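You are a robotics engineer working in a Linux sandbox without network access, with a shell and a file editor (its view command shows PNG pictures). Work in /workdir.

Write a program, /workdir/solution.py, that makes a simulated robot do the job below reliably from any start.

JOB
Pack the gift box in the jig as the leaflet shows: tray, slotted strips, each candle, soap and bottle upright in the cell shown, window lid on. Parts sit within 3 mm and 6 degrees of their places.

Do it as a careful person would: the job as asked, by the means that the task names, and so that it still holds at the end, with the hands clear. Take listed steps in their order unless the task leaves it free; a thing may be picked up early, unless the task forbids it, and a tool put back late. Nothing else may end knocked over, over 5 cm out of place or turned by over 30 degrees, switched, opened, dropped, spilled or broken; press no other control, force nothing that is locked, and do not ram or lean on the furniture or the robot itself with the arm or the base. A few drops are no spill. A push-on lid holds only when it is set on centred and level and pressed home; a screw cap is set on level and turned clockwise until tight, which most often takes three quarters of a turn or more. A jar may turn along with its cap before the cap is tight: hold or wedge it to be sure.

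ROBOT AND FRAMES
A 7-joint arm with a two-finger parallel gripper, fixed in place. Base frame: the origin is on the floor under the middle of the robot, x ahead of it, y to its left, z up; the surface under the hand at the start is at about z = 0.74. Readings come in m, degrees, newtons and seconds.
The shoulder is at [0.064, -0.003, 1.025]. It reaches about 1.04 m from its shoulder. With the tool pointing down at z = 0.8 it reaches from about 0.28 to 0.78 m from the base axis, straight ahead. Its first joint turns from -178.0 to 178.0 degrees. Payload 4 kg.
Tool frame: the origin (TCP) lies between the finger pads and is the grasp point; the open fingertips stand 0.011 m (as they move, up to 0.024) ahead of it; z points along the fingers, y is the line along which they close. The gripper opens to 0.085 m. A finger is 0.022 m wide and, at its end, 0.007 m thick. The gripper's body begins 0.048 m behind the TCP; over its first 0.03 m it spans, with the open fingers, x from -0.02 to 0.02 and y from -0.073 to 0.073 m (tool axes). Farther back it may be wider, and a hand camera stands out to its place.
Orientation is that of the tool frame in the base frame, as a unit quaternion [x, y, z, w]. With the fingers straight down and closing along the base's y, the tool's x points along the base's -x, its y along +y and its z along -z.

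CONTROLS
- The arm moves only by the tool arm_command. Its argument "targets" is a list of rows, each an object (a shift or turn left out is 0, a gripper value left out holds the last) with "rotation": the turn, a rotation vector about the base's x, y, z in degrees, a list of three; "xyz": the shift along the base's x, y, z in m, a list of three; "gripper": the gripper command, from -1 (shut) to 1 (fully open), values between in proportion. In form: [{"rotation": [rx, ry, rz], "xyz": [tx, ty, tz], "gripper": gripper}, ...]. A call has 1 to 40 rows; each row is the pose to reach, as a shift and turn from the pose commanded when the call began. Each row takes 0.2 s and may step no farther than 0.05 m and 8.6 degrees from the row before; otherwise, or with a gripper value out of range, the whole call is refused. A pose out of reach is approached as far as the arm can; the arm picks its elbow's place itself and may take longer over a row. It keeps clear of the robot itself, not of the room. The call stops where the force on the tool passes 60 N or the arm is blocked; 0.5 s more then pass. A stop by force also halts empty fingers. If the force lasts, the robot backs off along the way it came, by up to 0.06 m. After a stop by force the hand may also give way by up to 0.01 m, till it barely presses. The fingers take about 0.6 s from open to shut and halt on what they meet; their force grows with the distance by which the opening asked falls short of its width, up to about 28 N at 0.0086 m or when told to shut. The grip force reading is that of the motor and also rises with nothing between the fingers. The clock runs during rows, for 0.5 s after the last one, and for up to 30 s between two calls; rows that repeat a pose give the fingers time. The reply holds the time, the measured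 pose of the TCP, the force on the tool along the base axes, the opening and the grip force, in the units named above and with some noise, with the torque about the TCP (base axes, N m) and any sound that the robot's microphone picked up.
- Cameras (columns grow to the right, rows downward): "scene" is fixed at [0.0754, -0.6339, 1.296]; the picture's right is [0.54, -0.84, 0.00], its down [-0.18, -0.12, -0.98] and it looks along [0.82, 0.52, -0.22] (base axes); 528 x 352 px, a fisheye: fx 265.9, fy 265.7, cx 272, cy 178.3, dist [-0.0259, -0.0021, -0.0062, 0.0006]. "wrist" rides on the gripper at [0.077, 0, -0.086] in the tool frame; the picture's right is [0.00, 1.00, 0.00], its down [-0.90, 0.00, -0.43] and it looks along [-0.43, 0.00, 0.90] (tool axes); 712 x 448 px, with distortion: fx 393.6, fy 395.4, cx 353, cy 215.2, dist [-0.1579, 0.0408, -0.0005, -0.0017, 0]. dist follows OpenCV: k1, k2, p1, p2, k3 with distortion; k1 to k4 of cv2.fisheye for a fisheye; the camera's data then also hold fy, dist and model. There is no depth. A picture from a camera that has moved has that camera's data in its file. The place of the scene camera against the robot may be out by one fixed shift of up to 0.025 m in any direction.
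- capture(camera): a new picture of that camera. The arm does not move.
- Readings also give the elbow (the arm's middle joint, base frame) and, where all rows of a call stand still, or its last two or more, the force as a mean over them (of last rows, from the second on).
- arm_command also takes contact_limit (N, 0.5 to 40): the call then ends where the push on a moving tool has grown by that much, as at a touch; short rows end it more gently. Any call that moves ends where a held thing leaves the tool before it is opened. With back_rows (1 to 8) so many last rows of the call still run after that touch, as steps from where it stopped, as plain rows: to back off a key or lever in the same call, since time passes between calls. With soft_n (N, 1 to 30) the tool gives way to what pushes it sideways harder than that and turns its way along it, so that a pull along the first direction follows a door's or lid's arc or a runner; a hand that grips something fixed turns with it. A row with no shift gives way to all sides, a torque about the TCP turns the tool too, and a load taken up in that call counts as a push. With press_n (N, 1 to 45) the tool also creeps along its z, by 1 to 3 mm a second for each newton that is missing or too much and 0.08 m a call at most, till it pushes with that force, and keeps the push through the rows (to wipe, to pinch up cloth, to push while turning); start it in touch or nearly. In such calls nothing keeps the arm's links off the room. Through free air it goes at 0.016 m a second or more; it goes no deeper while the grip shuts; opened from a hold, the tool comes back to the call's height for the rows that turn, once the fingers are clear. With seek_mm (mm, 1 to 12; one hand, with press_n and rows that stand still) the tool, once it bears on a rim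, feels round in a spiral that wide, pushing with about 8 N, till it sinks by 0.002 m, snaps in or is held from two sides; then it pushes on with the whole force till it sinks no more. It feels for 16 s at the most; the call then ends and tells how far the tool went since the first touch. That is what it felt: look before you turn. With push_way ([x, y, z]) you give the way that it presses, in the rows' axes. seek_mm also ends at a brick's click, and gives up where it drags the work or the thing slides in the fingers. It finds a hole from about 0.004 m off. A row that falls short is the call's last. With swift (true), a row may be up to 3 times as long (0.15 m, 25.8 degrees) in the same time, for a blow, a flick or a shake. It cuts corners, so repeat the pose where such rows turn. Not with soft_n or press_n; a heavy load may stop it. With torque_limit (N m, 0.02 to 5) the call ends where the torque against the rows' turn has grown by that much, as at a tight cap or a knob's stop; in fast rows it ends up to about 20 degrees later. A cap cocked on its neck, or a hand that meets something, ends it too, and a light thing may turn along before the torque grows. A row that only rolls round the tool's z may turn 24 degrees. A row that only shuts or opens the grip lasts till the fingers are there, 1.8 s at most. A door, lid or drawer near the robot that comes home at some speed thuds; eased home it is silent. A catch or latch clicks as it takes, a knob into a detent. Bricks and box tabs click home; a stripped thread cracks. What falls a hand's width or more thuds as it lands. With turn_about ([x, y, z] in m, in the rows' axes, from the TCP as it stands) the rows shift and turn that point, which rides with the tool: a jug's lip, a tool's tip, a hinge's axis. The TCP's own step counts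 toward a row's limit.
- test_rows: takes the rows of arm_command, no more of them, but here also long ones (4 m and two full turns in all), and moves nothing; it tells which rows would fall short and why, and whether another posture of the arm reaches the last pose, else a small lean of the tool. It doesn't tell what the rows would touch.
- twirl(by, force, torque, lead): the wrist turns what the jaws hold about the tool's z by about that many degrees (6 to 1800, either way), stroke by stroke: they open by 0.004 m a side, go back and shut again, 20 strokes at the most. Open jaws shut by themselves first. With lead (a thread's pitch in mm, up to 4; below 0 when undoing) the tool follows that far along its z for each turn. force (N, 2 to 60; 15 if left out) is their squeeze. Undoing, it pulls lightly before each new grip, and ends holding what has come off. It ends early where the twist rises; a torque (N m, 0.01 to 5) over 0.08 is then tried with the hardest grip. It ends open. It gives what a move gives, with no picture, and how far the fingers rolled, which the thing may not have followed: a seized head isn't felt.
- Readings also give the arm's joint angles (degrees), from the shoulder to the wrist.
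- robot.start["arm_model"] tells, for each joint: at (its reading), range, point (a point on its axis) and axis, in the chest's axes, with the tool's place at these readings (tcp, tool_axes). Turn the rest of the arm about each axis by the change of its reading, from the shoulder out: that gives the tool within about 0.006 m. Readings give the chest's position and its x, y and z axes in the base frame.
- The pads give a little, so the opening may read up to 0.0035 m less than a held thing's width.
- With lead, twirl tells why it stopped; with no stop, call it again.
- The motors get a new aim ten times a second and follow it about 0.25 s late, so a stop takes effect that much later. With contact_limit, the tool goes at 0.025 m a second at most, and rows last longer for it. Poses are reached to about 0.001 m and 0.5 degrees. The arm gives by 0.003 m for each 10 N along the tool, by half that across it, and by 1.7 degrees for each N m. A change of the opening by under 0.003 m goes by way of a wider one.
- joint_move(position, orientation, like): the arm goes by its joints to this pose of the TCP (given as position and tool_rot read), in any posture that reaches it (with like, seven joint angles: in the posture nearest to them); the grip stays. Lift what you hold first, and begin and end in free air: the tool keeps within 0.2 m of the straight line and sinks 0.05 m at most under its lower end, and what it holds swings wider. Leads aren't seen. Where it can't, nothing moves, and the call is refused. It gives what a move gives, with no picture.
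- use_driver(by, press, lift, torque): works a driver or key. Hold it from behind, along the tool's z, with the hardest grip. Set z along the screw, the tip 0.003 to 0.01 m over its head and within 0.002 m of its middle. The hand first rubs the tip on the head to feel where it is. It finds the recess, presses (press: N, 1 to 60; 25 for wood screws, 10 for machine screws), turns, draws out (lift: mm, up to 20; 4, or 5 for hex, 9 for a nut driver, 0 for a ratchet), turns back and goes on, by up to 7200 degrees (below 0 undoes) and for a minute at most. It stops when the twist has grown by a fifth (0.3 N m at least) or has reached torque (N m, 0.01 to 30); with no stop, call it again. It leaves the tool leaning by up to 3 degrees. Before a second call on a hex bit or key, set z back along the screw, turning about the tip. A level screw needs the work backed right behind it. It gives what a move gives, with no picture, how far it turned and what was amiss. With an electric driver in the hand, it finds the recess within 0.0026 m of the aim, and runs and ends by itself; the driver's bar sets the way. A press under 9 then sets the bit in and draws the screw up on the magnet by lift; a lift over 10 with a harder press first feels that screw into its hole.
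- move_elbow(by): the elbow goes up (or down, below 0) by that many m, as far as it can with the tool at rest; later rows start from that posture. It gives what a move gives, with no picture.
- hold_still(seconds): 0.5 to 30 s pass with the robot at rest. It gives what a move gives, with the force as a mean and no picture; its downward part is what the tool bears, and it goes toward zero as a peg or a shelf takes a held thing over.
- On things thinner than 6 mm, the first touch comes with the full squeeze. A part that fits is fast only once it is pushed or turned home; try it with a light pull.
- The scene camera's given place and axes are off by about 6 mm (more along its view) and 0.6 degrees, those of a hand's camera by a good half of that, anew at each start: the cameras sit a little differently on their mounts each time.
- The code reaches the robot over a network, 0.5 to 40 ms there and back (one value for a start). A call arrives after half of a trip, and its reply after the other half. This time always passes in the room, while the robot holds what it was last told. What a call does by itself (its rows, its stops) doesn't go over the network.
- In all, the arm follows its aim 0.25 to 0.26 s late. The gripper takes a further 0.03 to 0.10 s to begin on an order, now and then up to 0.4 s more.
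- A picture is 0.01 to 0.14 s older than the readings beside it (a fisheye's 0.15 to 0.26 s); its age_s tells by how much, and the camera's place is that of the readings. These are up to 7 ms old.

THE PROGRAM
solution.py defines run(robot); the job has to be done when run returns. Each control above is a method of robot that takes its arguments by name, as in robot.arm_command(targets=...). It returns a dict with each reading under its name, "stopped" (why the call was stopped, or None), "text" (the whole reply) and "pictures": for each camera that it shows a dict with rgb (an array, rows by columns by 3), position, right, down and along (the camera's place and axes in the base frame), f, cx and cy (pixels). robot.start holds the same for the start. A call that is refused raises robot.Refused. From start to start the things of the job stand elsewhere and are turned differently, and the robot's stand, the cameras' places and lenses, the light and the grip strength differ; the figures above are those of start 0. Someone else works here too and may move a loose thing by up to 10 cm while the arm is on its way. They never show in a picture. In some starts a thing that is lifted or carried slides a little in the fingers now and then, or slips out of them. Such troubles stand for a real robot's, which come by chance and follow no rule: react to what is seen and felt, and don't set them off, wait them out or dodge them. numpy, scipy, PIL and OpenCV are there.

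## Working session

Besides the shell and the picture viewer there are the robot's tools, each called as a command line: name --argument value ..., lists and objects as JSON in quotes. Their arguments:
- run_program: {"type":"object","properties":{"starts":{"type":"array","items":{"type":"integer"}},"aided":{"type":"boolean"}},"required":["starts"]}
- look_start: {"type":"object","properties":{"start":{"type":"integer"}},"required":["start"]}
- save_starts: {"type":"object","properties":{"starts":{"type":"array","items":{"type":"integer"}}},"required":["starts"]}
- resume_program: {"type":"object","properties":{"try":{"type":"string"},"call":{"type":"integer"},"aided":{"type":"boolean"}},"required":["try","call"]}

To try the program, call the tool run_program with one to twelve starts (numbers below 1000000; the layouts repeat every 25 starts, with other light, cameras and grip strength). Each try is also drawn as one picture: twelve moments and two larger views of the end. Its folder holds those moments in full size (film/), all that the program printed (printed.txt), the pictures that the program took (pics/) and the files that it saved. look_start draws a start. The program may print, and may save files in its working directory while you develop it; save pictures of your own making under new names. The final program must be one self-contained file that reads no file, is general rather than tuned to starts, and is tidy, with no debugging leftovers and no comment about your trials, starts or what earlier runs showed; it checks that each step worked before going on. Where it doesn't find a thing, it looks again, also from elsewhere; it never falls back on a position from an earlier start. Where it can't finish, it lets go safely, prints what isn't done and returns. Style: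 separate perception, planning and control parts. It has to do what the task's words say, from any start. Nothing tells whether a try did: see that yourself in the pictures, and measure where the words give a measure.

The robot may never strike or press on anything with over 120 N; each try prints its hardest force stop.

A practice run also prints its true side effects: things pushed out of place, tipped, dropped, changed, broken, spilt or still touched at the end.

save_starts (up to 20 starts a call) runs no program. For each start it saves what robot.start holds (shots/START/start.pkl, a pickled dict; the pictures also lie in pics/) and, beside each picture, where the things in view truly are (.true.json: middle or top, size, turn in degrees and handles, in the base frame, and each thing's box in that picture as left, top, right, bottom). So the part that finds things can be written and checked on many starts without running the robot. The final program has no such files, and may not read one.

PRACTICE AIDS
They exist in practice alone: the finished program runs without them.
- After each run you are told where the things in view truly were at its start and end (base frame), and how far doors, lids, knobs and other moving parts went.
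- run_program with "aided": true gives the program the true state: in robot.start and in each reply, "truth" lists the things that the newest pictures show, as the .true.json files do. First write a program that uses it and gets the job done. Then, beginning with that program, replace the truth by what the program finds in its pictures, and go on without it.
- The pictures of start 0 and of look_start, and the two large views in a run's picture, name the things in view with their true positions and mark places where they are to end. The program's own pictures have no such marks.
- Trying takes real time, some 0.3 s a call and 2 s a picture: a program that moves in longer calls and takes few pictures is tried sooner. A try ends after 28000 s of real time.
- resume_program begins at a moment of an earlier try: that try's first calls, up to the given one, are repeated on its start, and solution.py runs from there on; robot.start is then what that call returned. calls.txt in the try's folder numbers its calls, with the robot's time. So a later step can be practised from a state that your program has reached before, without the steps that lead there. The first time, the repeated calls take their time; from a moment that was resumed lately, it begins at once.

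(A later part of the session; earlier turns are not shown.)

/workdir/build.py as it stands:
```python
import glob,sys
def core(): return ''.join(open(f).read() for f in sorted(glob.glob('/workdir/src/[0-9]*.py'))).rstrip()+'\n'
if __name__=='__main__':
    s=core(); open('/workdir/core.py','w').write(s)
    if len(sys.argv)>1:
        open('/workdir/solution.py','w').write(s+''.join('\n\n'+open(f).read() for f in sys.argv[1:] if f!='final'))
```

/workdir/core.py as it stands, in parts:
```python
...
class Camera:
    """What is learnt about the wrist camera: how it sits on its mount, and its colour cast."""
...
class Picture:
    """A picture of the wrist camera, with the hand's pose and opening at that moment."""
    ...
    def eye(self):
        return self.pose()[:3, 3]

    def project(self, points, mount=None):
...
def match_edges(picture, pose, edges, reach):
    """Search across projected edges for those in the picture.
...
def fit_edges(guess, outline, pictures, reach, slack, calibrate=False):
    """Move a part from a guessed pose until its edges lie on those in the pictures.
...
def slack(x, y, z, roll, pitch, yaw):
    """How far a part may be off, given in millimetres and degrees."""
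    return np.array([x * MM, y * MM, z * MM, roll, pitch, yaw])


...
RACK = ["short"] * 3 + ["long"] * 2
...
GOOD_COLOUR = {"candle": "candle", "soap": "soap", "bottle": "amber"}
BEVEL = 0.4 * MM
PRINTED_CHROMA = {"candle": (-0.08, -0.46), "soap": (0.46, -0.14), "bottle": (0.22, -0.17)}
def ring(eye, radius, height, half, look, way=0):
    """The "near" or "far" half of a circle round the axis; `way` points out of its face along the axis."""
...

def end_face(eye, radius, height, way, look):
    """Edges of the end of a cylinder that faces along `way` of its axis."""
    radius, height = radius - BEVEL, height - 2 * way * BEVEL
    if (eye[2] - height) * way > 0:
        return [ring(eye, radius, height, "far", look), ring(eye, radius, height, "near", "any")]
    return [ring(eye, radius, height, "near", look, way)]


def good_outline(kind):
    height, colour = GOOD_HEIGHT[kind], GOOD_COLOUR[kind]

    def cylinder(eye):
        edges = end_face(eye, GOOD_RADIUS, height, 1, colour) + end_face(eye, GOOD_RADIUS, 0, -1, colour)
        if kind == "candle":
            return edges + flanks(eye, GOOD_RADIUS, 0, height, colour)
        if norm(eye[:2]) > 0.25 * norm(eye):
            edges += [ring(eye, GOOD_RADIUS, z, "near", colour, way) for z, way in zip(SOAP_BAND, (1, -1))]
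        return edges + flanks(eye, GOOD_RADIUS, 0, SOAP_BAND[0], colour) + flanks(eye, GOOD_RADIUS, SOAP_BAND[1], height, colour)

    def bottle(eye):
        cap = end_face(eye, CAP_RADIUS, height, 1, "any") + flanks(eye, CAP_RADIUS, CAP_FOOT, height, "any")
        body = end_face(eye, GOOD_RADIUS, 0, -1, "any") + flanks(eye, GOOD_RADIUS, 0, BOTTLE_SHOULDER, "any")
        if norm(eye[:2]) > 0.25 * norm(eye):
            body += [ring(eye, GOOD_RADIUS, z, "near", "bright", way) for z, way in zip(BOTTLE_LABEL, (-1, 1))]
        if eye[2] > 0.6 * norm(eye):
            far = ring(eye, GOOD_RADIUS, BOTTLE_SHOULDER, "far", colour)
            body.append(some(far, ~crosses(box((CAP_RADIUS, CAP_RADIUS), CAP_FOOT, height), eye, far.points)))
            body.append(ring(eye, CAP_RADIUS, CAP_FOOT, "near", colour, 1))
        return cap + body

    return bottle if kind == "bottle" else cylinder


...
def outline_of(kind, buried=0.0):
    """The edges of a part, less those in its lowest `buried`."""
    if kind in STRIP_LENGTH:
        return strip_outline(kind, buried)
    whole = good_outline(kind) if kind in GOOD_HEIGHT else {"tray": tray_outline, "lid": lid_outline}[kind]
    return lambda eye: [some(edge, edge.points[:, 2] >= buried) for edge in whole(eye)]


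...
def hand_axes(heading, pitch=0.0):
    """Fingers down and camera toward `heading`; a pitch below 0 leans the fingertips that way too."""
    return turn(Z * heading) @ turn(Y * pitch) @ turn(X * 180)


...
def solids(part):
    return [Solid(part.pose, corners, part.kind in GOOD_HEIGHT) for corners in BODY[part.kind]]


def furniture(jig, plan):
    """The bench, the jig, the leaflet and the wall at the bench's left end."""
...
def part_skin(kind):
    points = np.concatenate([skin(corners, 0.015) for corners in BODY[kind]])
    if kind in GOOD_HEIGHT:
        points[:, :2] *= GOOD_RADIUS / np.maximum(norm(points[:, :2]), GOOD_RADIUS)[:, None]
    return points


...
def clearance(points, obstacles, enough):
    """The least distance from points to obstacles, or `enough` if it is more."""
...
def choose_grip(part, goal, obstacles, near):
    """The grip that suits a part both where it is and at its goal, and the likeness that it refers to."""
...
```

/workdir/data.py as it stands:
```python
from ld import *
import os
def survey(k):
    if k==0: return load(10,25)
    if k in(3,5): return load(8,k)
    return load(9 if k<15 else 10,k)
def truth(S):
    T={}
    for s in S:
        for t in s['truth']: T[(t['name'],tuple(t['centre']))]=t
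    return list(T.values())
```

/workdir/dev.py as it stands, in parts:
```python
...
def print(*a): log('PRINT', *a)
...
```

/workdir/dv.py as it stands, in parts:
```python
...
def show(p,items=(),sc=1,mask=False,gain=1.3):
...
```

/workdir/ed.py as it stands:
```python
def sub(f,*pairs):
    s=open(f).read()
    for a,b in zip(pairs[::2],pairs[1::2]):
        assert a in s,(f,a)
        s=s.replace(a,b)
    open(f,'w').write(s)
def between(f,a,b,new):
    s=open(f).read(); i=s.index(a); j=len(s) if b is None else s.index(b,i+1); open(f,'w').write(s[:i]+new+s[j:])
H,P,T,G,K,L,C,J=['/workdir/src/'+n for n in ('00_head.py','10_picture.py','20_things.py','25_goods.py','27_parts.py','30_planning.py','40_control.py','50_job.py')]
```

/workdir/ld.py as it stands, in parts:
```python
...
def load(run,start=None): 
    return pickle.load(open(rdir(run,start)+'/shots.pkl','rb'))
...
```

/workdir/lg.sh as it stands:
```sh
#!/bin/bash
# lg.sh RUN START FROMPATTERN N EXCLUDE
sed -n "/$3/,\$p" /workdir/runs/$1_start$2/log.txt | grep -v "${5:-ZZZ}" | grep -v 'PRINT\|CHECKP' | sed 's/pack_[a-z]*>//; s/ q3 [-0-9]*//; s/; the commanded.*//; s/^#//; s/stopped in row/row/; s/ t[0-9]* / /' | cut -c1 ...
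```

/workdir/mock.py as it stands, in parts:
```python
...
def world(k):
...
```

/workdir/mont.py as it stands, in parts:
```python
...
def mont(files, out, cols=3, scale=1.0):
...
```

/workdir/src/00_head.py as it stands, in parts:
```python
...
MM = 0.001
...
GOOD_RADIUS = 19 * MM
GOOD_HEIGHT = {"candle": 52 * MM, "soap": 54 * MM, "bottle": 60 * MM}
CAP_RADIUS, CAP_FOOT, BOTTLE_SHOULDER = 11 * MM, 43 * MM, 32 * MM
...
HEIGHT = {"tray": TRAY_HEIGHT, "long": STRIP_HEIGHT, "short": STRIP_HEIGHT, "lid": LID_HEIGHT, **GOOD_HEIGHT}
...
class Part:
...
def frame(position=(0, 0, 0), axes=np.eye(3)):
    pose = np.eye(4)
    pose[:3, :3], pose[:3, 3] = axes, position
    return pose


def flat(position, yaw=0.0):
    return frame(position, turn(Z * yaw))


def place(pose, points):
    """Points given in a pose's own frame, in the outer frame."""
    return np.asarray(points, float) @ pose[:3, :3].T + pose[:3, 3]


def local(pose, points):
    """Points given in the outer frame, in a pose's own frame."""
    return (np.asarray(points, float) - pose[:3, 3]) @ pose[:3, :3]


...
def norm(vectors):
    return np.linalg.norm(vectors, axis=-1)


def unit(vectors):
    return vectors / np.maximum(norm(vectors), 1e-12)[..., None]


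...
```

```bash
cd /workdir && ./lg.sh 020 32 'left the tool' 34 'XX' | cut -c1-150; echo; sed -n '/CHECKPOINT pack_strip/,$p' runs/020_start26/log.txt | awk '/CHECKPOINT pack_strip/{n++} n>=2' | sed 's/pack_[a-z]*>//; s/ q3 [-0-9]*//; s/; the commanded.*//; s/^#//; s/stopped in row/row/; s/ t[0-9]* / /' | grep -v 'PIC\|PRINT' | sed -n 2,22p | cut -c1-150
```

```text
104 carry>travel n18 e[-135.1 -309.5 7.7] 83.27 p[453.9 545.3 864.3] F[-0.5 3.7 -1. ] M[0.31 0.13 0.01] w0.1 STOP row 7: the held thing left the tool
TROUBLE a move ended early (row 7: the held thing left the tool
105 recover>grip n1 e[1. -3.2 0.7] 0.70 p[450.8 546.7 863.6] F[0.1 -0.6 0.5] M[0.01 0.03 -0.01] w17.9 
106 recover n1 e[-0.1 -0.1 0.5] 0.00 p[450.7 546.6 864.5] F[0.1 -0.2 0.4] M[-0.03 -0.01 -0.02] w17.9 
107 pick>travel n3 e[-0.5 -0.8 0.6] 0.12 p[435.5 566.4 857.5] F[0.4 0.9 -0.2] M[0.04 -0.01 0.05] w17.9 
108 PIC 24 pick>spot
    refit short [-320.8 -144. -10.3] yaw -179.86 lean [-0.15 -0.01] moved [0.5 1.6 0. ] [-0.3 -0. 0.2] [(0.74, 86)]
109 pick n3 e[-0.4 0. 1.2] 0.43 p[434.5 567. 809.9] F[0.3 -0. 1.3] M[-0. -0. 0.01] w17.9 
110 pick>feel n6 e[0.2 0.1 -0. ] 0.53 p[434.6 567.6 783.1] F[-0.1 -0.3 0.5] M[0.03 0. 0. ] w17.9 
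111 pick>settle n1 e[0.3 -0. -0. ] 0.54 p[434.5 567.8 783.1] F[0.9 0.9 0.3] M[-0.01 -0.01 0. ] w17.9 
112 pick>grip n1 e[-0. -0. -0.1] 0.16 p[434.5 567.8 783.2] F[-0.9 -0.4 -0.1] M[-0.02 0.03 0.01] w3.0 
113 carry>travel n18 e[0.2 0.6 -2.3] 0.38 p[588.9 235. 874.7] F[-0.3 0.6 0.4] M[0. -0.02 -0. ] w3.0 
114 PIC 25 carry>inspect
    refit_held short [2.8 1.1 81.4] yaw 90.09 lean [-0.23 -0.33] moved [0.2 -0.6 -0. ] [0.1 0. -0.1] [(0.74, 32), (0.74, 32)]
115 slot_in n3 e[-0.7 -0.3 -0.5] 0.30 p[593.8 235.6 848.8] F[0.9 0.4 -1. ] M[0.01 -0.05 -0.01] w3.0 
116 slot_in>settle n1 e[0.3 0.1 -0.6] 0.24 p[594.7 235.2 848.9] F[-0.5 -0.1 -0.2] M[0.01 0.01 0.05] w3.0 
117 slot_in>feel n3 e[0.7 1.2 -0.3] 0.27 p[592.7 234. 834.6] F[0.3 0.1 0.3] M[-0. -0.04 -0. ] w3.0 
118 slot_in>press n3 e[2.8 1. -0.1] 0.45 p[594.7 234.2 834. ] F[0.1 -0.2 -0.3] M[-0. 0.02 0.03] w3.0 
119 slot_in>press n7 e[2.7 -0.3 0.3] 0.10 p[591.3 234.5 822.3] F[-2.9 -0.4 0.9] M[0.01 -0.2 0.04] w3.0 
120 slot_in n1 e[1.5 -0. 0.1] 0.16 p[591.2 234.5 822.2] F[-2.9 -0.5 0. ] M[0.01 -0.11 0.03] w3.0 
121 slot_in>push_home>feel n6 e[0.3 -0.5 -4.1] 0.51 p[590. 235. 797.] F[-3.7 -0.9 -5.1] M[0.04 0.3 0.02] w3.0 
122 release>grip n1 e[0.4 -0.5 -4.2] 0.51 p[590.1 235. 797.1] F[-0.2 -0.1 -0.3] M[0.02 0. 0.02] w14.1 
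123 release n4 e[-0.4 0.6 -1. ] 0.62 p[589.3 233.9 869. ] F[-1.2 0.5 -0.6] M[0.02 -0.01 -0.05] w14.1 
124 measure_tray>travel n5 e[-0.3 0.7 0.1] 0.75 p[508.4 235.5 905.3] F[0.5 -0.4 -0.7] M[-0.03 -0.01 -0.01] w85.5 
125 PIC 26 measure_tray
    refit tray [1.7 1.8 -0.1] yaw -0.05 lean [-0.03 -0.24] moved [0.3 1. -0.1] [0. -0.1 -0. ] [(0.01, 1), (1.0, 148), (0.66, 149), (0.66, 149)]
126 pick>travel n14 e[-0.4 0.6 0. ] 0.56 p[470. 566.2 858.1] F[-0.2 0.3 -0.6] M[0.01 0.01 0.01] w18.2 
127 PIC 27 pick>spot
    refit short [-320.4 -111.1 -10.3] yaw 179.86 lean [-0.28 -0.03] moved [0.3 2.9 -0. ] [1.3 -0. -0.2] [(0.78, 62)]
128 pick n3 e[-0.5 0. 0.6] 0.68 p[467.5 566.4 810.4] F[0.9 0.2 -0.5] M[0.02 0.01 0.02] w18.2 
129 pick>feel n6 e[-0.7 0.7 -0.7] 0.77 p[468.2 566.2 783.7] F[-0.3 0.1 0.2] M[0. 0.01 -0.04] w18.2 
130 pick>settle n1 e[0.1 -0.1 -0.7] 0.19 p[467.5 566.9 783.9] F[0.1 1.1 0.3] M[0.04 0.01 0.03] w18.2 
131 pick>grip n1 e[0. 0.1 0.1] 0.00 p[467.6 566.9 783.8] F[-0.3 -0.1 -1.2] M[-0.02 -0.02 0.02] w2.8 
132 carry>travel n18 e[-0.5 0.4 1.1] 0.27 p[570.7 182.8 872.3] F[-0.1 -0.4 -0.3] M[0.02 -0. -0.01] w2.8 

78 pick>travel n12 e[-0.2 0.4 1. ] 0.41 p[400.9 488.9 857.2] F[-0.7 0.5 -0.2] M[0.03 0.01 -0. ] w18.0 
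    refit short [-293.9 -177.4 -10.2] yaw -178.37 lean [-0.41 -0. ] moved [0.8 -0.3 -0. ] [0. -0. -0.1] [(0.74, 87)]
80 pick n3 e[-1. -0.7 0.9] 0.55 p[400.1 488.9 810.3] F[-0.1 -0.4 -0.3] M[0.02 0.01 -0.01] w18.0 
81 pick>feel n6 e[0.1 0.4 0.4] 0.43 p[401.1 490. 782.8] F[0.1 -0.3 -0.6] M[-0.01 0.01 -0.03] w18.0 
82 pick>grip n1 e[-0. 0. 0.1] 0.00 p[401.1 490. 782.7] F[-0.6 -0. 0.1] M[0. -0. -0.02] w2.9 
83 carry>travel n18 e[-0.4 0.2 -1.3] 0.34 p[588.1 240.9 872.7] F[0.1 -0. 0.9] M[-0.01 -0.01 0.02] w2.9 
    refit_held short [-53.6 1. 79.7] yaw 89.89 lean [0.46 -0.2 ] moved [0.3 -0.5 -0. ] [0.1 0. -0.3] [(0.84, 42), (0.82, 42)]
85 slot_in n3 e[-0.6 -0.3 -0.5] 0.15 p[593.8 240.4 848.2] F[0.5 0.4 0.1] M[0.05 0. 0.01] w2.9 
86 slot_in>feel n3 e[0.2 0.1 -1.9] 0.26 p[592.4 240. 835.7] F[0.6 -0.3 -2. ] M[-0.02 -0. -0.01] w2.9 STOP row 3: touch 
87 slot_in>press n3 e[1.8 0.3 0.2] 0.20 p[594.1 239.7 835.2] F[-0.4 -0.4 0.8] M[0.02 -0.02 0.03] w2.9 
88 slot_in>press n7 e[3.7 0.1 -0.5] 0.60 p[591.8 239.6 824.2] F[-2.6 0.8 -0.5] M[-0.01 -0.08 0.04] w2.9 
89 slot_in n1 e[0.9 -0.1 0.2] 0.11 p[591.1 239.7 824. ] F[-0.4 0.4 -0.2] M[0. -0.07 0.02] w2.9 
90 slot_in>push_home>feel n7 e[-1.3 -0.1 -20.8] 0.26 p[589. 239.8 813.1] F[-0.4 0.2 0.4] M[0.03 0.01 -0.01] w2.9 STOP row 5: touch 
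91 slot_in>push_home>feel n5 e[0.1 0. -20.5] 0.23 p[589.1 239.9 812.8] F[-0.4 0.2 -0.3] M[-0.01 -0.04 -0.01] w2.9 STOP row 4: touch 
TROUBLE the short did not go down slot_in>push_home
92 recover>feel n9 e[0.5 -0.6 -0.1] 0.11 p[589.6 240.5 852.9] F[0.2 -0.4 -0.1] M[-0.01 0.01 0. ] w2.9 
93 recover n1 e[-0.5 -0.4 -0. ] 0.11 p[589.1 240.9 865. ] F[-1.1 -0.7 0.2] M[-0.01 0.01 0.01] w2.9 
    refit tray [-1.9 1.9 -0.2] yaw 0.10 lean [-0.11 -0.39] moved [-0.6 0.9 0.3] [-0.3 -0.2 0. ] [(0.43, 40), (0.92, 108), (0.69, 146), (0.7, 147)]
95 carry>travel n1 e[-0.2 -0.3 -0.3] 0.19 p[588.5 241.1 871.6] F[-0.4 0.2 0.1] M[-0. 0.01 0.01] w2.9 
    refit_held short [-55.1 1. 78.7] yaw 89.13 lean [-0.02 -0.14] moved [-0.6 -0.2 -0. ] [0.1 -0. -0.9] [(0.46, 23), (0.48, 24)]
97 slot_in n3 e[1.1 -0.1 1. ] 0.39 p[596.3 240. 846.3] F[-0.1 0.2 0.9] M[0.01 0.03 -0.01] w2.9 
```

```bash
cd /workdir && grep -h 'refit\|TROUBLE' runs/020_start31/log.txt | tail -52 | sed 's/^ *//; s/ yaw [-0-9.]*//' | cut -c1-130; cat > t1.py <<'EOF'
from mock import *
for k in range(25):
    W=world(k); S=[Part(a,b) for a,b in zip(RACK,W['rack'])]; lid=Part('lid',W['lid']); tray=Part('tray',W['jig']); out=[]
    near=W['jig']@frame((0,0,.2),hand_axes(90))
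    for i,seat in ((4,frame((0,.0265,.004))),(3,frame((0,-.0265,.004)))):
        obs=furniture(W['jig'],W['plan'])+[s for p in S+[lid,tray] if p is not S[i] for s in solids(p)]
        g,_=choose_grip(S[i],W['jig']@seat,obs,near); out.append(g and round(g.cost,1))
    print(k,out,round(clearance(place(S[4].pose,part_skin('long')),solids(lid),1)*1000),end=' | ')
EOF
python3 t1.py
```

```text
refit_held short [52.4 2. 78.7] lean [-0.17 -0.42] moved [-0.7 0. 0. ] [0. -0. 0.] [(0.88, 29), (0.88, 29)]
refit tray [0.2 5.3 -0.1] lean [0.01 -0.11] moved [-0.1 2.1 0.1] [0. -0. 0.5] [(0.28, 24), (1.0, 159), (0.44, 107), (0.65, 160)]
refit soap [63.1 165.3 -13.7] lean [-0.51 -0.21] moved [1. 0.1 1.8] [0.6 0.2 -45. ] [(0.61, 63), (0.59, 41), (0.61, 63), (0.61, 28
refit_held soap [-79.7 56.5 80.6] lean [-2.02 -0.4 ] moved [-0.3 -0.1 0.6] [0.2 2.2 -0. ] [(0.73, 57), (0.74, 58)]
refit_in_cell soap [-79.8 55.5 3.9] lean [0.01 -0.07] moved [-0.5 0.5 0. ] [0. -0. 0.] [(0.76, 47)]
refit candle [340.1 -194.5 -8.3] lean [0.33 -0.42] moved [-0.3 -0.2 0.8] [-0.8 -0.2 0. ] [(0.77, 66)]
refit_held candle None [(0.34, 21), (0.34, 21)]
TROUBLE the candle is not in the hand pack_good>carry>inspect
refit_held candle [-25. 55.7 77.1] lean [-0.03 0.2 ] moved [-1.9 -0. -2. ] [0.2 -0.5 0. ] [(0.37, 22), (0.4, 25)]
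refit_in_cell candle [-28.7 59.4 3.9] lean [0.01 -0.07] moved [3. -2.5 0. ] [0. -0. 0.] [(0.68, 34)]
refit bottle [-6.3 -175.1 -11.2] lean [-1.14 -0.59] moved [-0.7 -0.7 3.6] [-1.3 1.5 -120.3] [(0.57, 81), (0.55, 77), (0.54, 74), (
refit_held bottle [27.1 55.6 75.8] lean [0.2 0.66] moved [0.7 -0.6 -1.4] [0.3 -1. 0. ] [(0.73, 74), (0.72, 73)]
refit_in_cell bottle [27. 56.1 4. ] lean [0.01 -0.06] moved [-0.5 -0.1 -0. ] [0. -0. -0.] [(0.57, 42)]
refit soap [180.7 45.4 -10.8] lean [0.38 -14.81] moved [-1.3 -1.3 0.5] [-1.7 -0.7 -90. ] [(0.64, 63), (0.61, 60), (0.79, 38), (0.6
refit_held soap [79.2 56.7 82.1] lean [-0.23 -0.47] moved [0.9 -0.2 1.4] [0.1 0.5 -0. ] [(0.64, 49), (0.64, 50)]
refit_in_cell soap [79.2 58. 4. ] lean [0.01 -0.07] moved [1.2 -1.3 -0. ] [-0. 0. 0.] [(0.69, 43)]
refit bottle [146.6 -191.3 -13.5] lean [-0.29 -0.38] moved [-0.7 -0.4 0.4] [-0.9 0.5 -90. ] [(0.68, 96), (0.68, 96), (0.52, 74), (
refit_held bottle [-79.2 3.6 80.2] lean [-0.04 0.05] moved [1.1 -0.3 1.4] [0.2 -0.3 0. ] [(0.75, 73), (0.76, 74)]
refit_in_cell bottle [-79.3 3.9 3.8] lean [0.01 -0.06] moved [0.5 -0.7 -0.1] [0. -0. -0.] [(0.64, 47)]
refit soap [260.2 -163.2 -8.2] lean [-0.33 -0. ] moved [0.1 -0.1 1.5] [0.2 0.5 0. ] [(0.74, 77)]
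refit_held soap [-26.7 4.3 81.5] lean [-1.5 -1.25] moved [0.7 -0.1 1.3] [0.1 1.9 -0. ] [(0.77, 56), (0.77, 56)]
refit_in_cell soap [-25.6 3.1 3.9] lean [0.01 -0.07] moved [-0.6 -0.5 -0.1] [-0. -0. -0.] [(0.63, 38)]
refit candle [415.7 -98.9 -8.3] lean [-2.59 0.45] moved [-2.6 0.1 1.2] [-1.4 3.3 -30. ] [(0.61, 51), (0.63, 53), (0.63, 53), (0.57
refit_held candle [27.8 3. 74.3] lean [-0.37 1.72] moved [-1.3 -0. -3.7] [0.2 -2.2 0. ] [(0.55, 34), (0.56, 35)]
refit_in_cell candle [21.7 3.5 3.9] lean [0.01 -0.06] moved [4.8 -0.2 -0. ] [-0. -0. -0.] [(0.74, 37)]
refit bottle [300.1 -37.4 -7.2] lean [0.19 0.09] moved [0. 0.4 1.1] [0.6 0.4 -90. ] [(0.65, 92), (0.64, 91), (0.58, 64), (0.53, 73
TROUBLE the fingers missed the bottle pack_good>pick
refit bottle None [(0.19, 27), (0.33, 34), (0.22, 20), (0.25, 28)]
TROUBLE look again pack_good>pick>spot>seek
refit bottle [245.1 -101.2 -4.6] lean [-0.36 0.09] moved [0.8 -0.8 3.7] [-0.9 0.5 -0. ] [(0.71, 101)]
refit_held bottle [79.2 4.1 77.7] lean [-0.06 -0.19] moved [0.2 -0.1 -0.8] [-0.1 0. -0. ] [(0.78, 79), (0.78, 79)]
refit_in_cell bottle [79.4 3.2 4. ] lean [0.01 -0.07] moved [-0.1 0.2 -0. ] [-0. -0. -0.] [(0.72, 53)]
refit candle [452.2 -191.5 -8.3] lean [0.13 -0.27] moved [-0. -0.7 0.9] [-0.8 -0.6 0. ] [(0.78, 67)]
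refit_held candle [-79.4 -49.9 77.1] lean [2.52 0.39] moved [-1.2 0.1 -2.6] [-0.1 -2.5 -0. ] [(0.39, 22), (0.47, 28)]
refit_in_cell candle [-80.2 -47.9 3.9] lean [0.01 -0.07] moved [2.2 0.3 0. ] [0. -0. 0.] [(0.82, 41)]
refit bottle [540.3 -141.4 -12. ] lean [0.42 0.21] moved [0.7 -0.6 2.2] [-0.3 -0.4 15. ] [(0.63, 90), (0.64, 90), (0.57, 78), (0.5
refit_held bottle [-25.7 -50.4 78.7] lean [-0.76 -0.01] moved [0.4 -0.5 0.4] [-0.1 0.5 0. ] [(0.63, 63), (0.63, 63)]
refit_in_cell bottle [-26.3 -50. 3.9] lean [0.01 -0.06] moved [-0.1 -0. -0. ] [0. -0. -0.] [(0.61, 45)]
refit soap [473.5 15.3 -14.6] lean [-10.07 13.26] moved [-9.6 -5.3 -4.5] [-4.4 8.9 -0.6] [(0.51, 50), (0.4, 27), (0.68, 46), (0.46
refit_held soap None [(0.29, 22), (0.31, 24)]
TROUBLE the soap is not in the hand pack_good>carry>inspect
refit_held soap None [(0.32, 24), (0.32, 25)]
TROUBLE the soap is not in the hand pack_good>carry>inspect
refit_held soap None [(0.28, 21), (0.28, 22)]
TROUBLE the soap is not in the hand pack_good>carry>inspect
refit_held soap None [(0.28, 21), (0.32, 25)]
TROUBLE the soap is not in the hand pack_good>carry>inspect
refit_held soap None [(0.3, 23), (0.3, 23)]
TROUBLE the soap is not in the hand pack_good>carry>inspect
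refit_held soap None [(0.29, 22), (0.33, 26)]
TROUBLE the soap is not in the hand pack_good>carry>inspect
TROUBLE too many attempts 
0 [0.0, 0.0] 44 | 1 [0.5, 0.0] 86 | 2 [None, 1.0] 34 | 3 [None, 0.0] 33 | 4 [0.0, 0.0] 27 | 5 [None, 0.5] 33 | 6 [0.0, 0.0] 62 | 7 [1.5, 1.0] 55 | 8 [None, 0.5] 33 | 9 [0.0, 0.0] 53 | 10 [0.0, 0.0] 54 | 11 [None, 0.0] 34 | 12 [None, 2.0] 33 | 13 [0.0, 0.0] 22 | 14 [0.5, 1.0] 51 | 15 [1.5, 2.0] 52 | 16 [None, 0.0] 17 | 17 [1.0, 0.5] 54 | 18 [0.0, 0.0] 65 | 19 [0.0, 0.5] 51 | 20 [None, 0.0] 33 | 21 [0.0, 0.0] 43 | 22 [1.0, 0.5] 12 | 23 [0.0, 1.0] 67 | 24 [0.5, 1.0] 21 | 
```

```bash
cd /workdir && python3 -c "
from dv import *
S=load(20,31)
idx=[i for i,s in enumerate(S) if s.get('fits') and s['fits'][0][0] in('candle','soap')]
print([(i,S[i]['fits'][0][0],S[i]['tag'][-7:]) for i in idx])
c=[i for i in idx if S[i]['fits'][0][0]=='candle']; so=[i for i in idx if S[i]['fits'][0][0]=='soap']
ims=[]
for i in [c[1],c[3],c[5],c[6],so[-7],so[-6]]:
    s=S[i]; cam=Camera(); cam.mount=s['mount']; p=Picture(s,cam,frame(s['tp'],s['tR']),s['w'])
    it=[(r if r is not None else g,outline_of(k,.031 if s['tag'].endswith('good') else 0)) for k,g,r in s.get('fits',[])]
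    im=show(p,it,sc=2,gain=1.8); ims.append(lab(im[280:800,460:950].copy(),f'{i} {s[\"tag\"][-12:]}'))
mont(ims,'v/a.png',3,1)
"
```

```text
[(29, 'soap', 'ck>spot'), (30, 'soap', 'inspect'), (31, 'soap', 'ck_good'), (32, 'candle', 'ck>spot'), (33, 'candle', 'inspect'), (34, 'candle', 'inspect'), (35, 'candle', 'ck_good'), (39, 'soap', 'ck>spot'), (40, 'soap', 'inspect'), (41, 'soap', 'ck_good'), (45, 'soap', 'ck>spot'), (46, 'soap', 'inspect'), (47, 'soap', 'ck_good'), (48, 'candle', 'ck>spot'), (49, 'candle', 'inspect'), (50, 'candle', 'ck_good'), (60, 'candle', 'ck>spot'), (61, 'candle', 'inspect'), (62, 'candle', 'ck_good'), (66, 'soap', 'ck>spot'), (67, 'soap', 'inspect'), (68, 'soap', 'inspect'), (69, 'soap', 'inspect'), (70, 'soap', 'inspect'), (71, 'soap', 'inspect'), (72, 'soap', 'inspect')]
```

View /workdir/v/a.png

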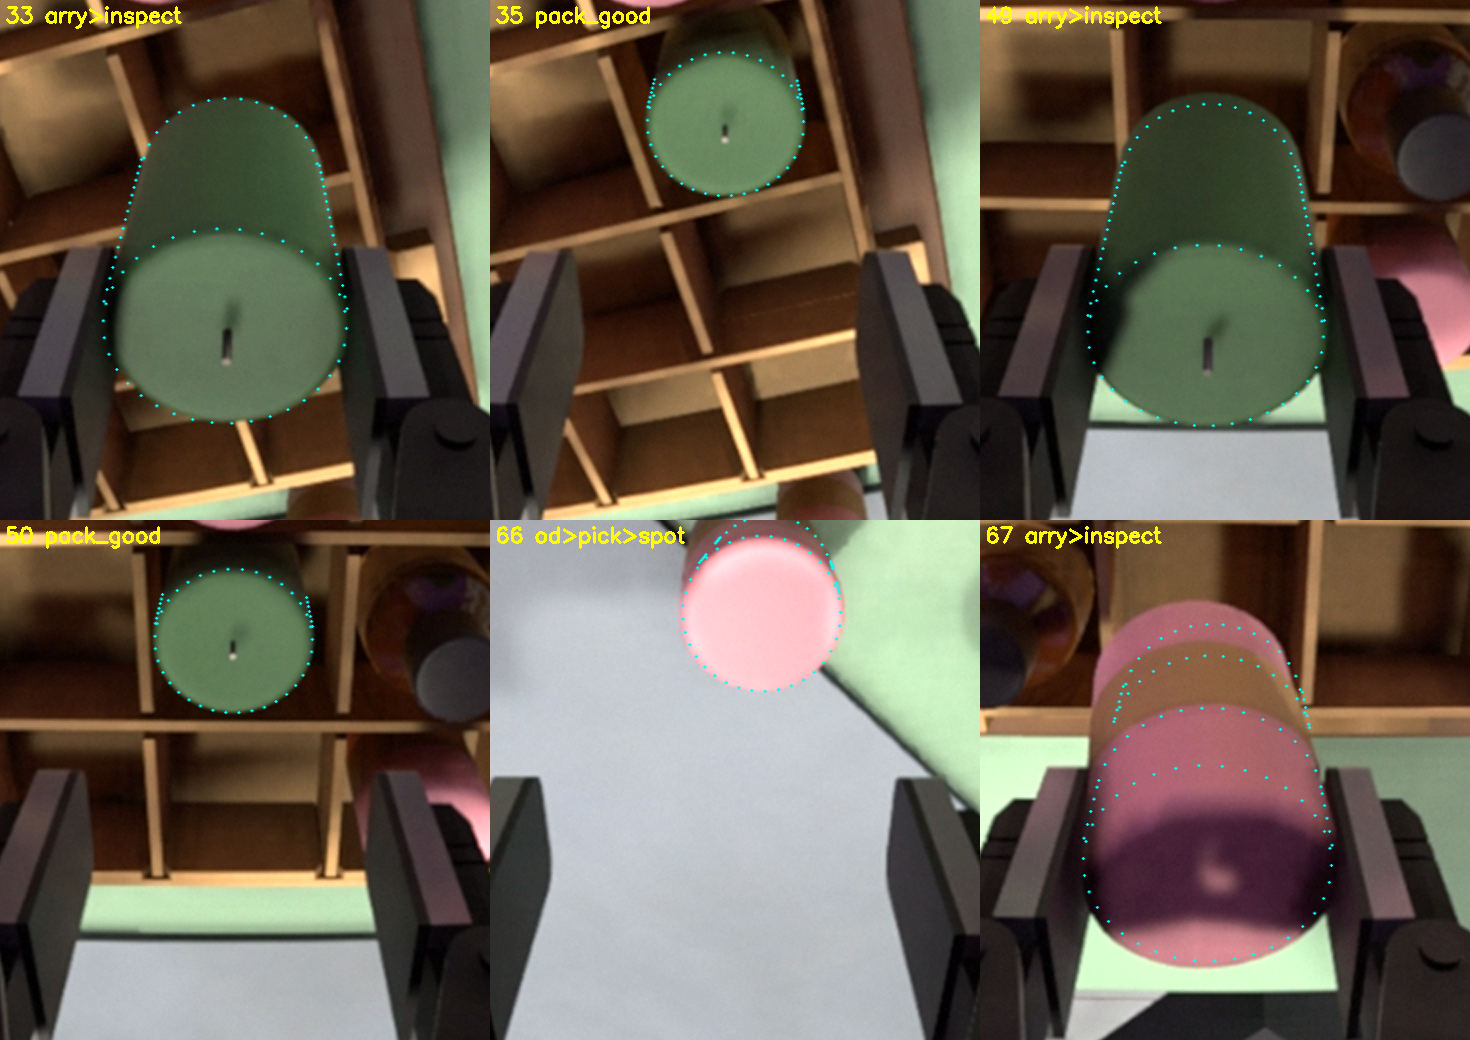

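```bash
cd /workdir && python3 - <<'EOF'
from ed import *
between(G,'def end_face','def good_outline','''def end_face(eye, radius, height, way, look, rounding):
    """Edges of the rounded end of a cylinder that faces along `way` of its axis."""
    def rim(half, look, crease=False):
        core = ring(eye, radius - rounding, height - way * rounding, half, look)
        slant = unit(core.outward + way * Z)
        normal = slant if crease else unit(np.cross(core.along, core.points - eye))
        normal = normal * np.sign(np.sum(normal * slant, axis=1))[:, None]
        return core._replace(points=core.points + rounding * normal, outward=normal)

    if (eye[2] - height) * way > 0:
        return [rim("far", look), rim("near", "any", crease=True)]
    return [rim("near", look)]


''')
sub(G,'BEVEL = 0.4 * MM','ROUNDING = {"candle": 1.5 * MM, "soap": 3 * MM, "bottle": 1 * MM}',
'height, colour = GOOD_HEIGHT[kind], GOOD_COLOUR[kind]','height, colour, rounding = GOOD_HEIGHT[kind], GOOD_COLOUR[kind], ROUNDING[kind]',
'end_face(eye, GOOD_RADIUS, height, 1, colour) + end_face(eye, GOOD_RADIUS, 0, -1, colour)','end_face(eye, GOOD_RADIUS, height, 1, colour, rounding) + end_face(eye, GOOD_RADIUS, 0, -1, colour, rounding)',
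'end_face(eye, CAP_RADIUS, height, 1, "any")','end_face(eye, CAP_RADIUS, height, 1, "any", rounding)','end_face(eye, GOOD_RADIUS, 0, -1, "any")','end_face(eye, GOOD_RADIUS, 0, -1, "any", rounding)')
EOF
cat > t1.py <<'EOF'
from dv import *
S=load(20,31)
def P(s):
    cam=Camera(); cam.mount=s['mount']; return Picture(s,cam,frame(s['tp'],s['tR']),s['w'])
nm={'candle':'candle','soap':'soap','bottle':'bottle'}
for kind in nm:
    rows={}
    for i,s in enumerate(S[:66]):
        if not s.get('fits') or s['fits'][0][0]!=kind or s['fits'][0][2] is None or s['tag'].endswith('pack_good'): continue
        p=P(s); g=s['fits'][0][1]; t=min((t for t in s['truth'] if kind in t['name']),key=lambda t:norm(np.array(t['centre'])-Part(kind,g).middle))
        if t['tilt']>1: continue
        T=flat(np.array(t['centre'])-Z*HEIGHT[kind]/2); T=fit_edges(T,good_outline(kind),[p],2*MM,slack(1,1,.1,.1,.1,.01)).pose
        E=good_outline(kind)(local(T,p.eye)); out=[]
        for k,e in enumerate(E):
            m=match_edges(p,T,[e],2*MM)
            if not m or not m[3].any(): out.append(np.nan); continue
            own,px,nn,ok=m; d=((px-p.project(place(T,own)))*nn).sum(1)*norm(place(T,own)-p.eye)/p.focal[0]*1000
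            out.append(np.median(d[ok]))
        print(kind,s['tag'][-7:],np.round(out,1))
EOF
python3 t1.py; python3 -c "
from dv import *
S=load(20,31); ims=[]
for i in (30,37,43,61):
    s=S[i]; p=Picture(s,Camera(),frame(s['tp'],s['tR']),s['w']); ims.append(cv2.resize(show(p,gain=2.2)[170:390,270:430],None,fx=2.3,fy=2.3,interpolation=cv2.INTER_CUBIC))
mont(ims,'v/a.png',4,1)"
```

```text
candle ck>spot [-0.2  0.3 -0.1 -0.  -0.1]
candle inspect [-0.3 -0.1 -0.2 -0.   nan]
candle ck>spot [ 0.   0.2 -0.2 -0.  -0.5]
candle ck>spot [-0.2  0.4 -0.1 -0.  -0.1]
candle inspect [-0.4 -0.7 -0.  -0.5  nan]
soap ck>spot [ 0.   0.4 -0.  -0.3  0.7 -1.2 -1.6 -0.3 -0.2]
soap inspect [ 0.6 -0.8  0.  -0.1  0.8 -0.  -0.2  nan  nan]
soap inspect [ 0.3  0.1 -0.  -0.2  1.  -0.3 -0.2  nan  nan]
soap ck>spot [ 0.1  0.4 -0.3 -0.1  0.3 -1.7  0.  -0.5 -0.5]
soap inspect [ 0.6 -1.2 -0.  -0.   0.7  0.1  0.   nan  nan]
bottle ck>spot [ 0.  -0.1 -0.6 -0.3 -0.5 -0.3  0.   0.6  0.6 -0.9 -0.6]
bottle inspect [ 0.2 -0.4  nan  0.1  0.   0.4  0.4  0.4 -0.6  nan  0.1]
bottle ck>spot [ 0.1 -0.  -0.4 -0.1 -0.8 -0.9 -0.7 -0.  -0.3 -0.5 -0.2]
bottle inspect [ 0.2 -0.2  nan  nan -0.1  0.4  0.4  0.3 -1.   nan -0.1]
bottle ck>spot [nan nan nan nan nan nan nan nan nan]
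bottle ck>spot [nan nan nan nan nan nan nan nan nan nan nan]
bottle inspect [-0.5 -0.1 -1.2 -0.4 -0.2 -0.8  0.6  0.5  0.5  0.3 -0.1]
bottle ck>spot [-0.  -0.1 -1.  -0.6 -0.1 -0.4  0.1 -0.3  0.6 -0.9 -0.3]
bottle inspect [-0.   0.1  nan  nan -0.6  0.5  0.1  0.  -0.7  nan  0. ]
```

View /workdir/v/a.png

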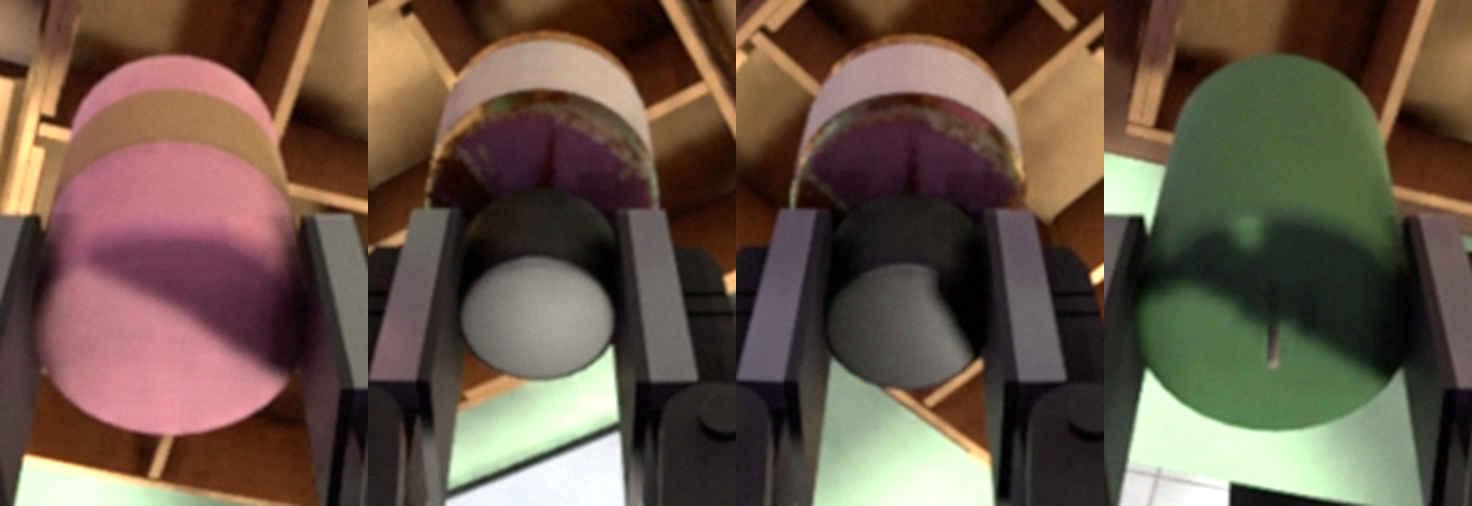

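```bash
cd /workdir; wc -l src/*.py; cat src/00_head.py
```

```text
  156 src/00_head.py
  381 src/10_picture.py
  150 src/20_things.py
  202 src/25_goods.py
   52 src/27_parts.py
  267 src/30_planning.py
   89 src/40_control.py
  289 src/50_job.py
 1586 total
"""Pack a gift box: tray into the jig, slotted strips, twelve goods as the leaflet shows, lid on.

The file has four parts:
  perception  finds the things in the wrist camera's pictures and reads the leaflet,
  planning    chooses grasps and viewpoints that the arm reaches without touching anything,
  control     moves the arm and the gripper,
  the job     strings these together, checks every step and repeats what did not work.
Lengths are in metres, angles in degrees, and a pose is a 4 x 4 matrix in the base frame.
"""
from collections import namedtuple
from dataclasses import dataclass
from itertools import product

import cv2
import numpy as np
from scipy.spatial.transform import Rotation

MM = 0.001
X, Y, Z = np.eye(3)

# Every part has its origin in the middle of its underside and its x along its length;
# the jig has it on top of its board. Pairs are half a length and half a width.
TABLE_HEIGHT = 0.74
MAT_THICKNESS = 6 * MM
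PAD_THICKNESS = 12 * MM
JIG_HALF, JIG_THICKNESS, JIG_BEVEL = np.array([140.0, 110.0]) * MM, 14 * MM, 1.5 * MM
BLOCK_OUTER, BLOCK_HEIGHT = np.array([130.4, 100.8]) * MM, 11.8 * MM
BLOCK_HALF_LENGTH, BLOCK_SPREAD = 25 * MM, 70 * MM
TRAY_HALF, TRAY_STEP = np.array([113.5, 84.0]) * MM, 20 * MM
RIM_OUTER, RIM_INNER = np.array([110.0, 80.5]) * MM, np.array([104.5, 78.0]) * MM
TRAY_HEIGHT, TRAY_FLOOR = 40 * MM, 4 * MM
STRIP_LENGTH = {"long": 214 * MM, "short": 155 * MM}
STRIP_THICKNESS, STRIP_HEIGHT = 3 * MM, 36 * MM
STRIP_PITCH, STRIP_FOOT = 33 * MM, 4 * MM
CELL = 53 * MM
GOOD_RADIUS = 19 * MM
GOOD_HEIGHT = {"candle": 52 * MM, "soap": 54 * MM, "bottle": 60 * MM}
CAP_RADIUS, CAP_FOOT, BOTTLE_SHOULDER = 11 * MM, 43 * MM, 32 * MM
BOTTLE_LABEL, SOAP_BAND = (6.5 * MM, 29 * MM), (17 * MM, 37 * MM)
LID_HALF, LID_HEIGHT, LID_FRAME = np.array([114.5, 85.0]) * MM, 51 * MM, 12.2 * MM
RIBBON_HALF, BOW_HALF, BOW_HEIGHT = 6 * MM, np.array([41.0, 9.0]) * MM, 18 * MM
HEIGHT = {"tray": TRAY_HEIGHT, "long": STRIP_HEIGHT, "short": STRIP_HEIGHT, "lid": LID_HEIGHT, **GOOD_HEIGHT}
LEAFLET_LEAN, LEAFLET_SIZE = 30.0, np.array([0.41, 0.31])
PLAN_HALF, PLAN_CENTRE = np.array([41.0, 32.2]) * MM, np.array([310.0, 45.0]) * MM


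class Trouble(Exception):
    """A step did not work."""


@dataclass(eq=False)
class Part:
    kind: str
    pose: np.ndarray

    @property
    def middle(self):
        return place(self.pose, Z * HEIGHT[self.kind] / 2)

    @property
    def top(self):
        return place(self.pose, Z * HEIGHT[self.kind])


# ======================================================================================
# Geometry
# ======================================================================================

def turn(vector):
    """Rotation matrix of a rotation vector in degrees."""
    return cv2.Rodrigues(np.radians(np.asarray(vector, float)))[0]


def turn_vector(matrix):
    return Rotation.from_matrix(matrix).as_rotvec(degrees=True)


def frame(position=(0, 0, 0), axes=np.eye(3)):
    pose = np.eye(4)
    pose[:3, :3], pose[:3, 3] = axes, position
    return pose


def flat(position, yaw=0.0):
    return frame(position, turn(Z * yaw))


def place(pose, points):
    """Points given in a pose's own frame, in the outer frame."""
    return np.asarray(points, float) @ pose[:3, :3].T + pose[:3, 3]


def local(pose, points):
    """Points given in the outer frame, in a pose's own frame."""
    return (np.asarray(points, float) - pose[:3, 3]) @ pose[:3, :3]


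def inverse(pose):
    return frame(local(pose, (0, 0, 0)), pose[:3, :3].T)


def shifted(pose, shift):
    return frame(pose[:3, 3] + shift, pose[:3, :3])


def swung(pose, point, vector):
    """A pose turned by a rotation vector about a point of the outer frame."""
    return frame(point, turn(vector)) @ shifted(pose, -np.asarray(point))


def norm(vectors):
    return np.linalg.norm(vectors, axis=-1)


def unit(vectors):
    return vectors / np.maximum(norm(vectors), 1e-12)[..., None]


def wrap(angle, period=360):
    return (angle + period / 2) % period - period / 2


def bearing(vector):
    return np.degrees(np.arctan2(vector[1], vector[0]))


def angle_between(a, b):
    return np.degrees(np.arccos(np.clip(unit(a) @ unit(b), -1, 1)))


def tilt(pose):
    return angle_between(pose[:3, 2], Z)


def pointing(position, axis, side=X):
    """A pose with its z along `axis` and its x as near to `side` as may be."""
    z = unit(np.asarray(axis, float))
    y = unit(np.cross(z, side if abs(z @ side) < 0.99 else Z))
    return frame(position, np.column_stack([np.cross(y, z), y, z]))


def apart(a, b):
    """Distance and angle between two poses."""
    return norm(a[:3, 3] - b[:3, 3]), norm(turn_vector(a[:3, :3].T @ b[:3, :3]))


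def blend(a, b, share):
    swing = turn_vector(b[:3, :3] @ a[:3, :3].T)
    return frame(a[:3, 3] + share * (b[:3, 3] - a[:3, 3]), turn(share * swing) @ a[:3, :3])


def fingertip(opening):
    """How far the fingertips stand ahead of the TCP; they move on an arc."""
    return np.sqrt(0.0575 ** 2 - (opening / 2 - 0.0057) ** 2) - 0.033
```

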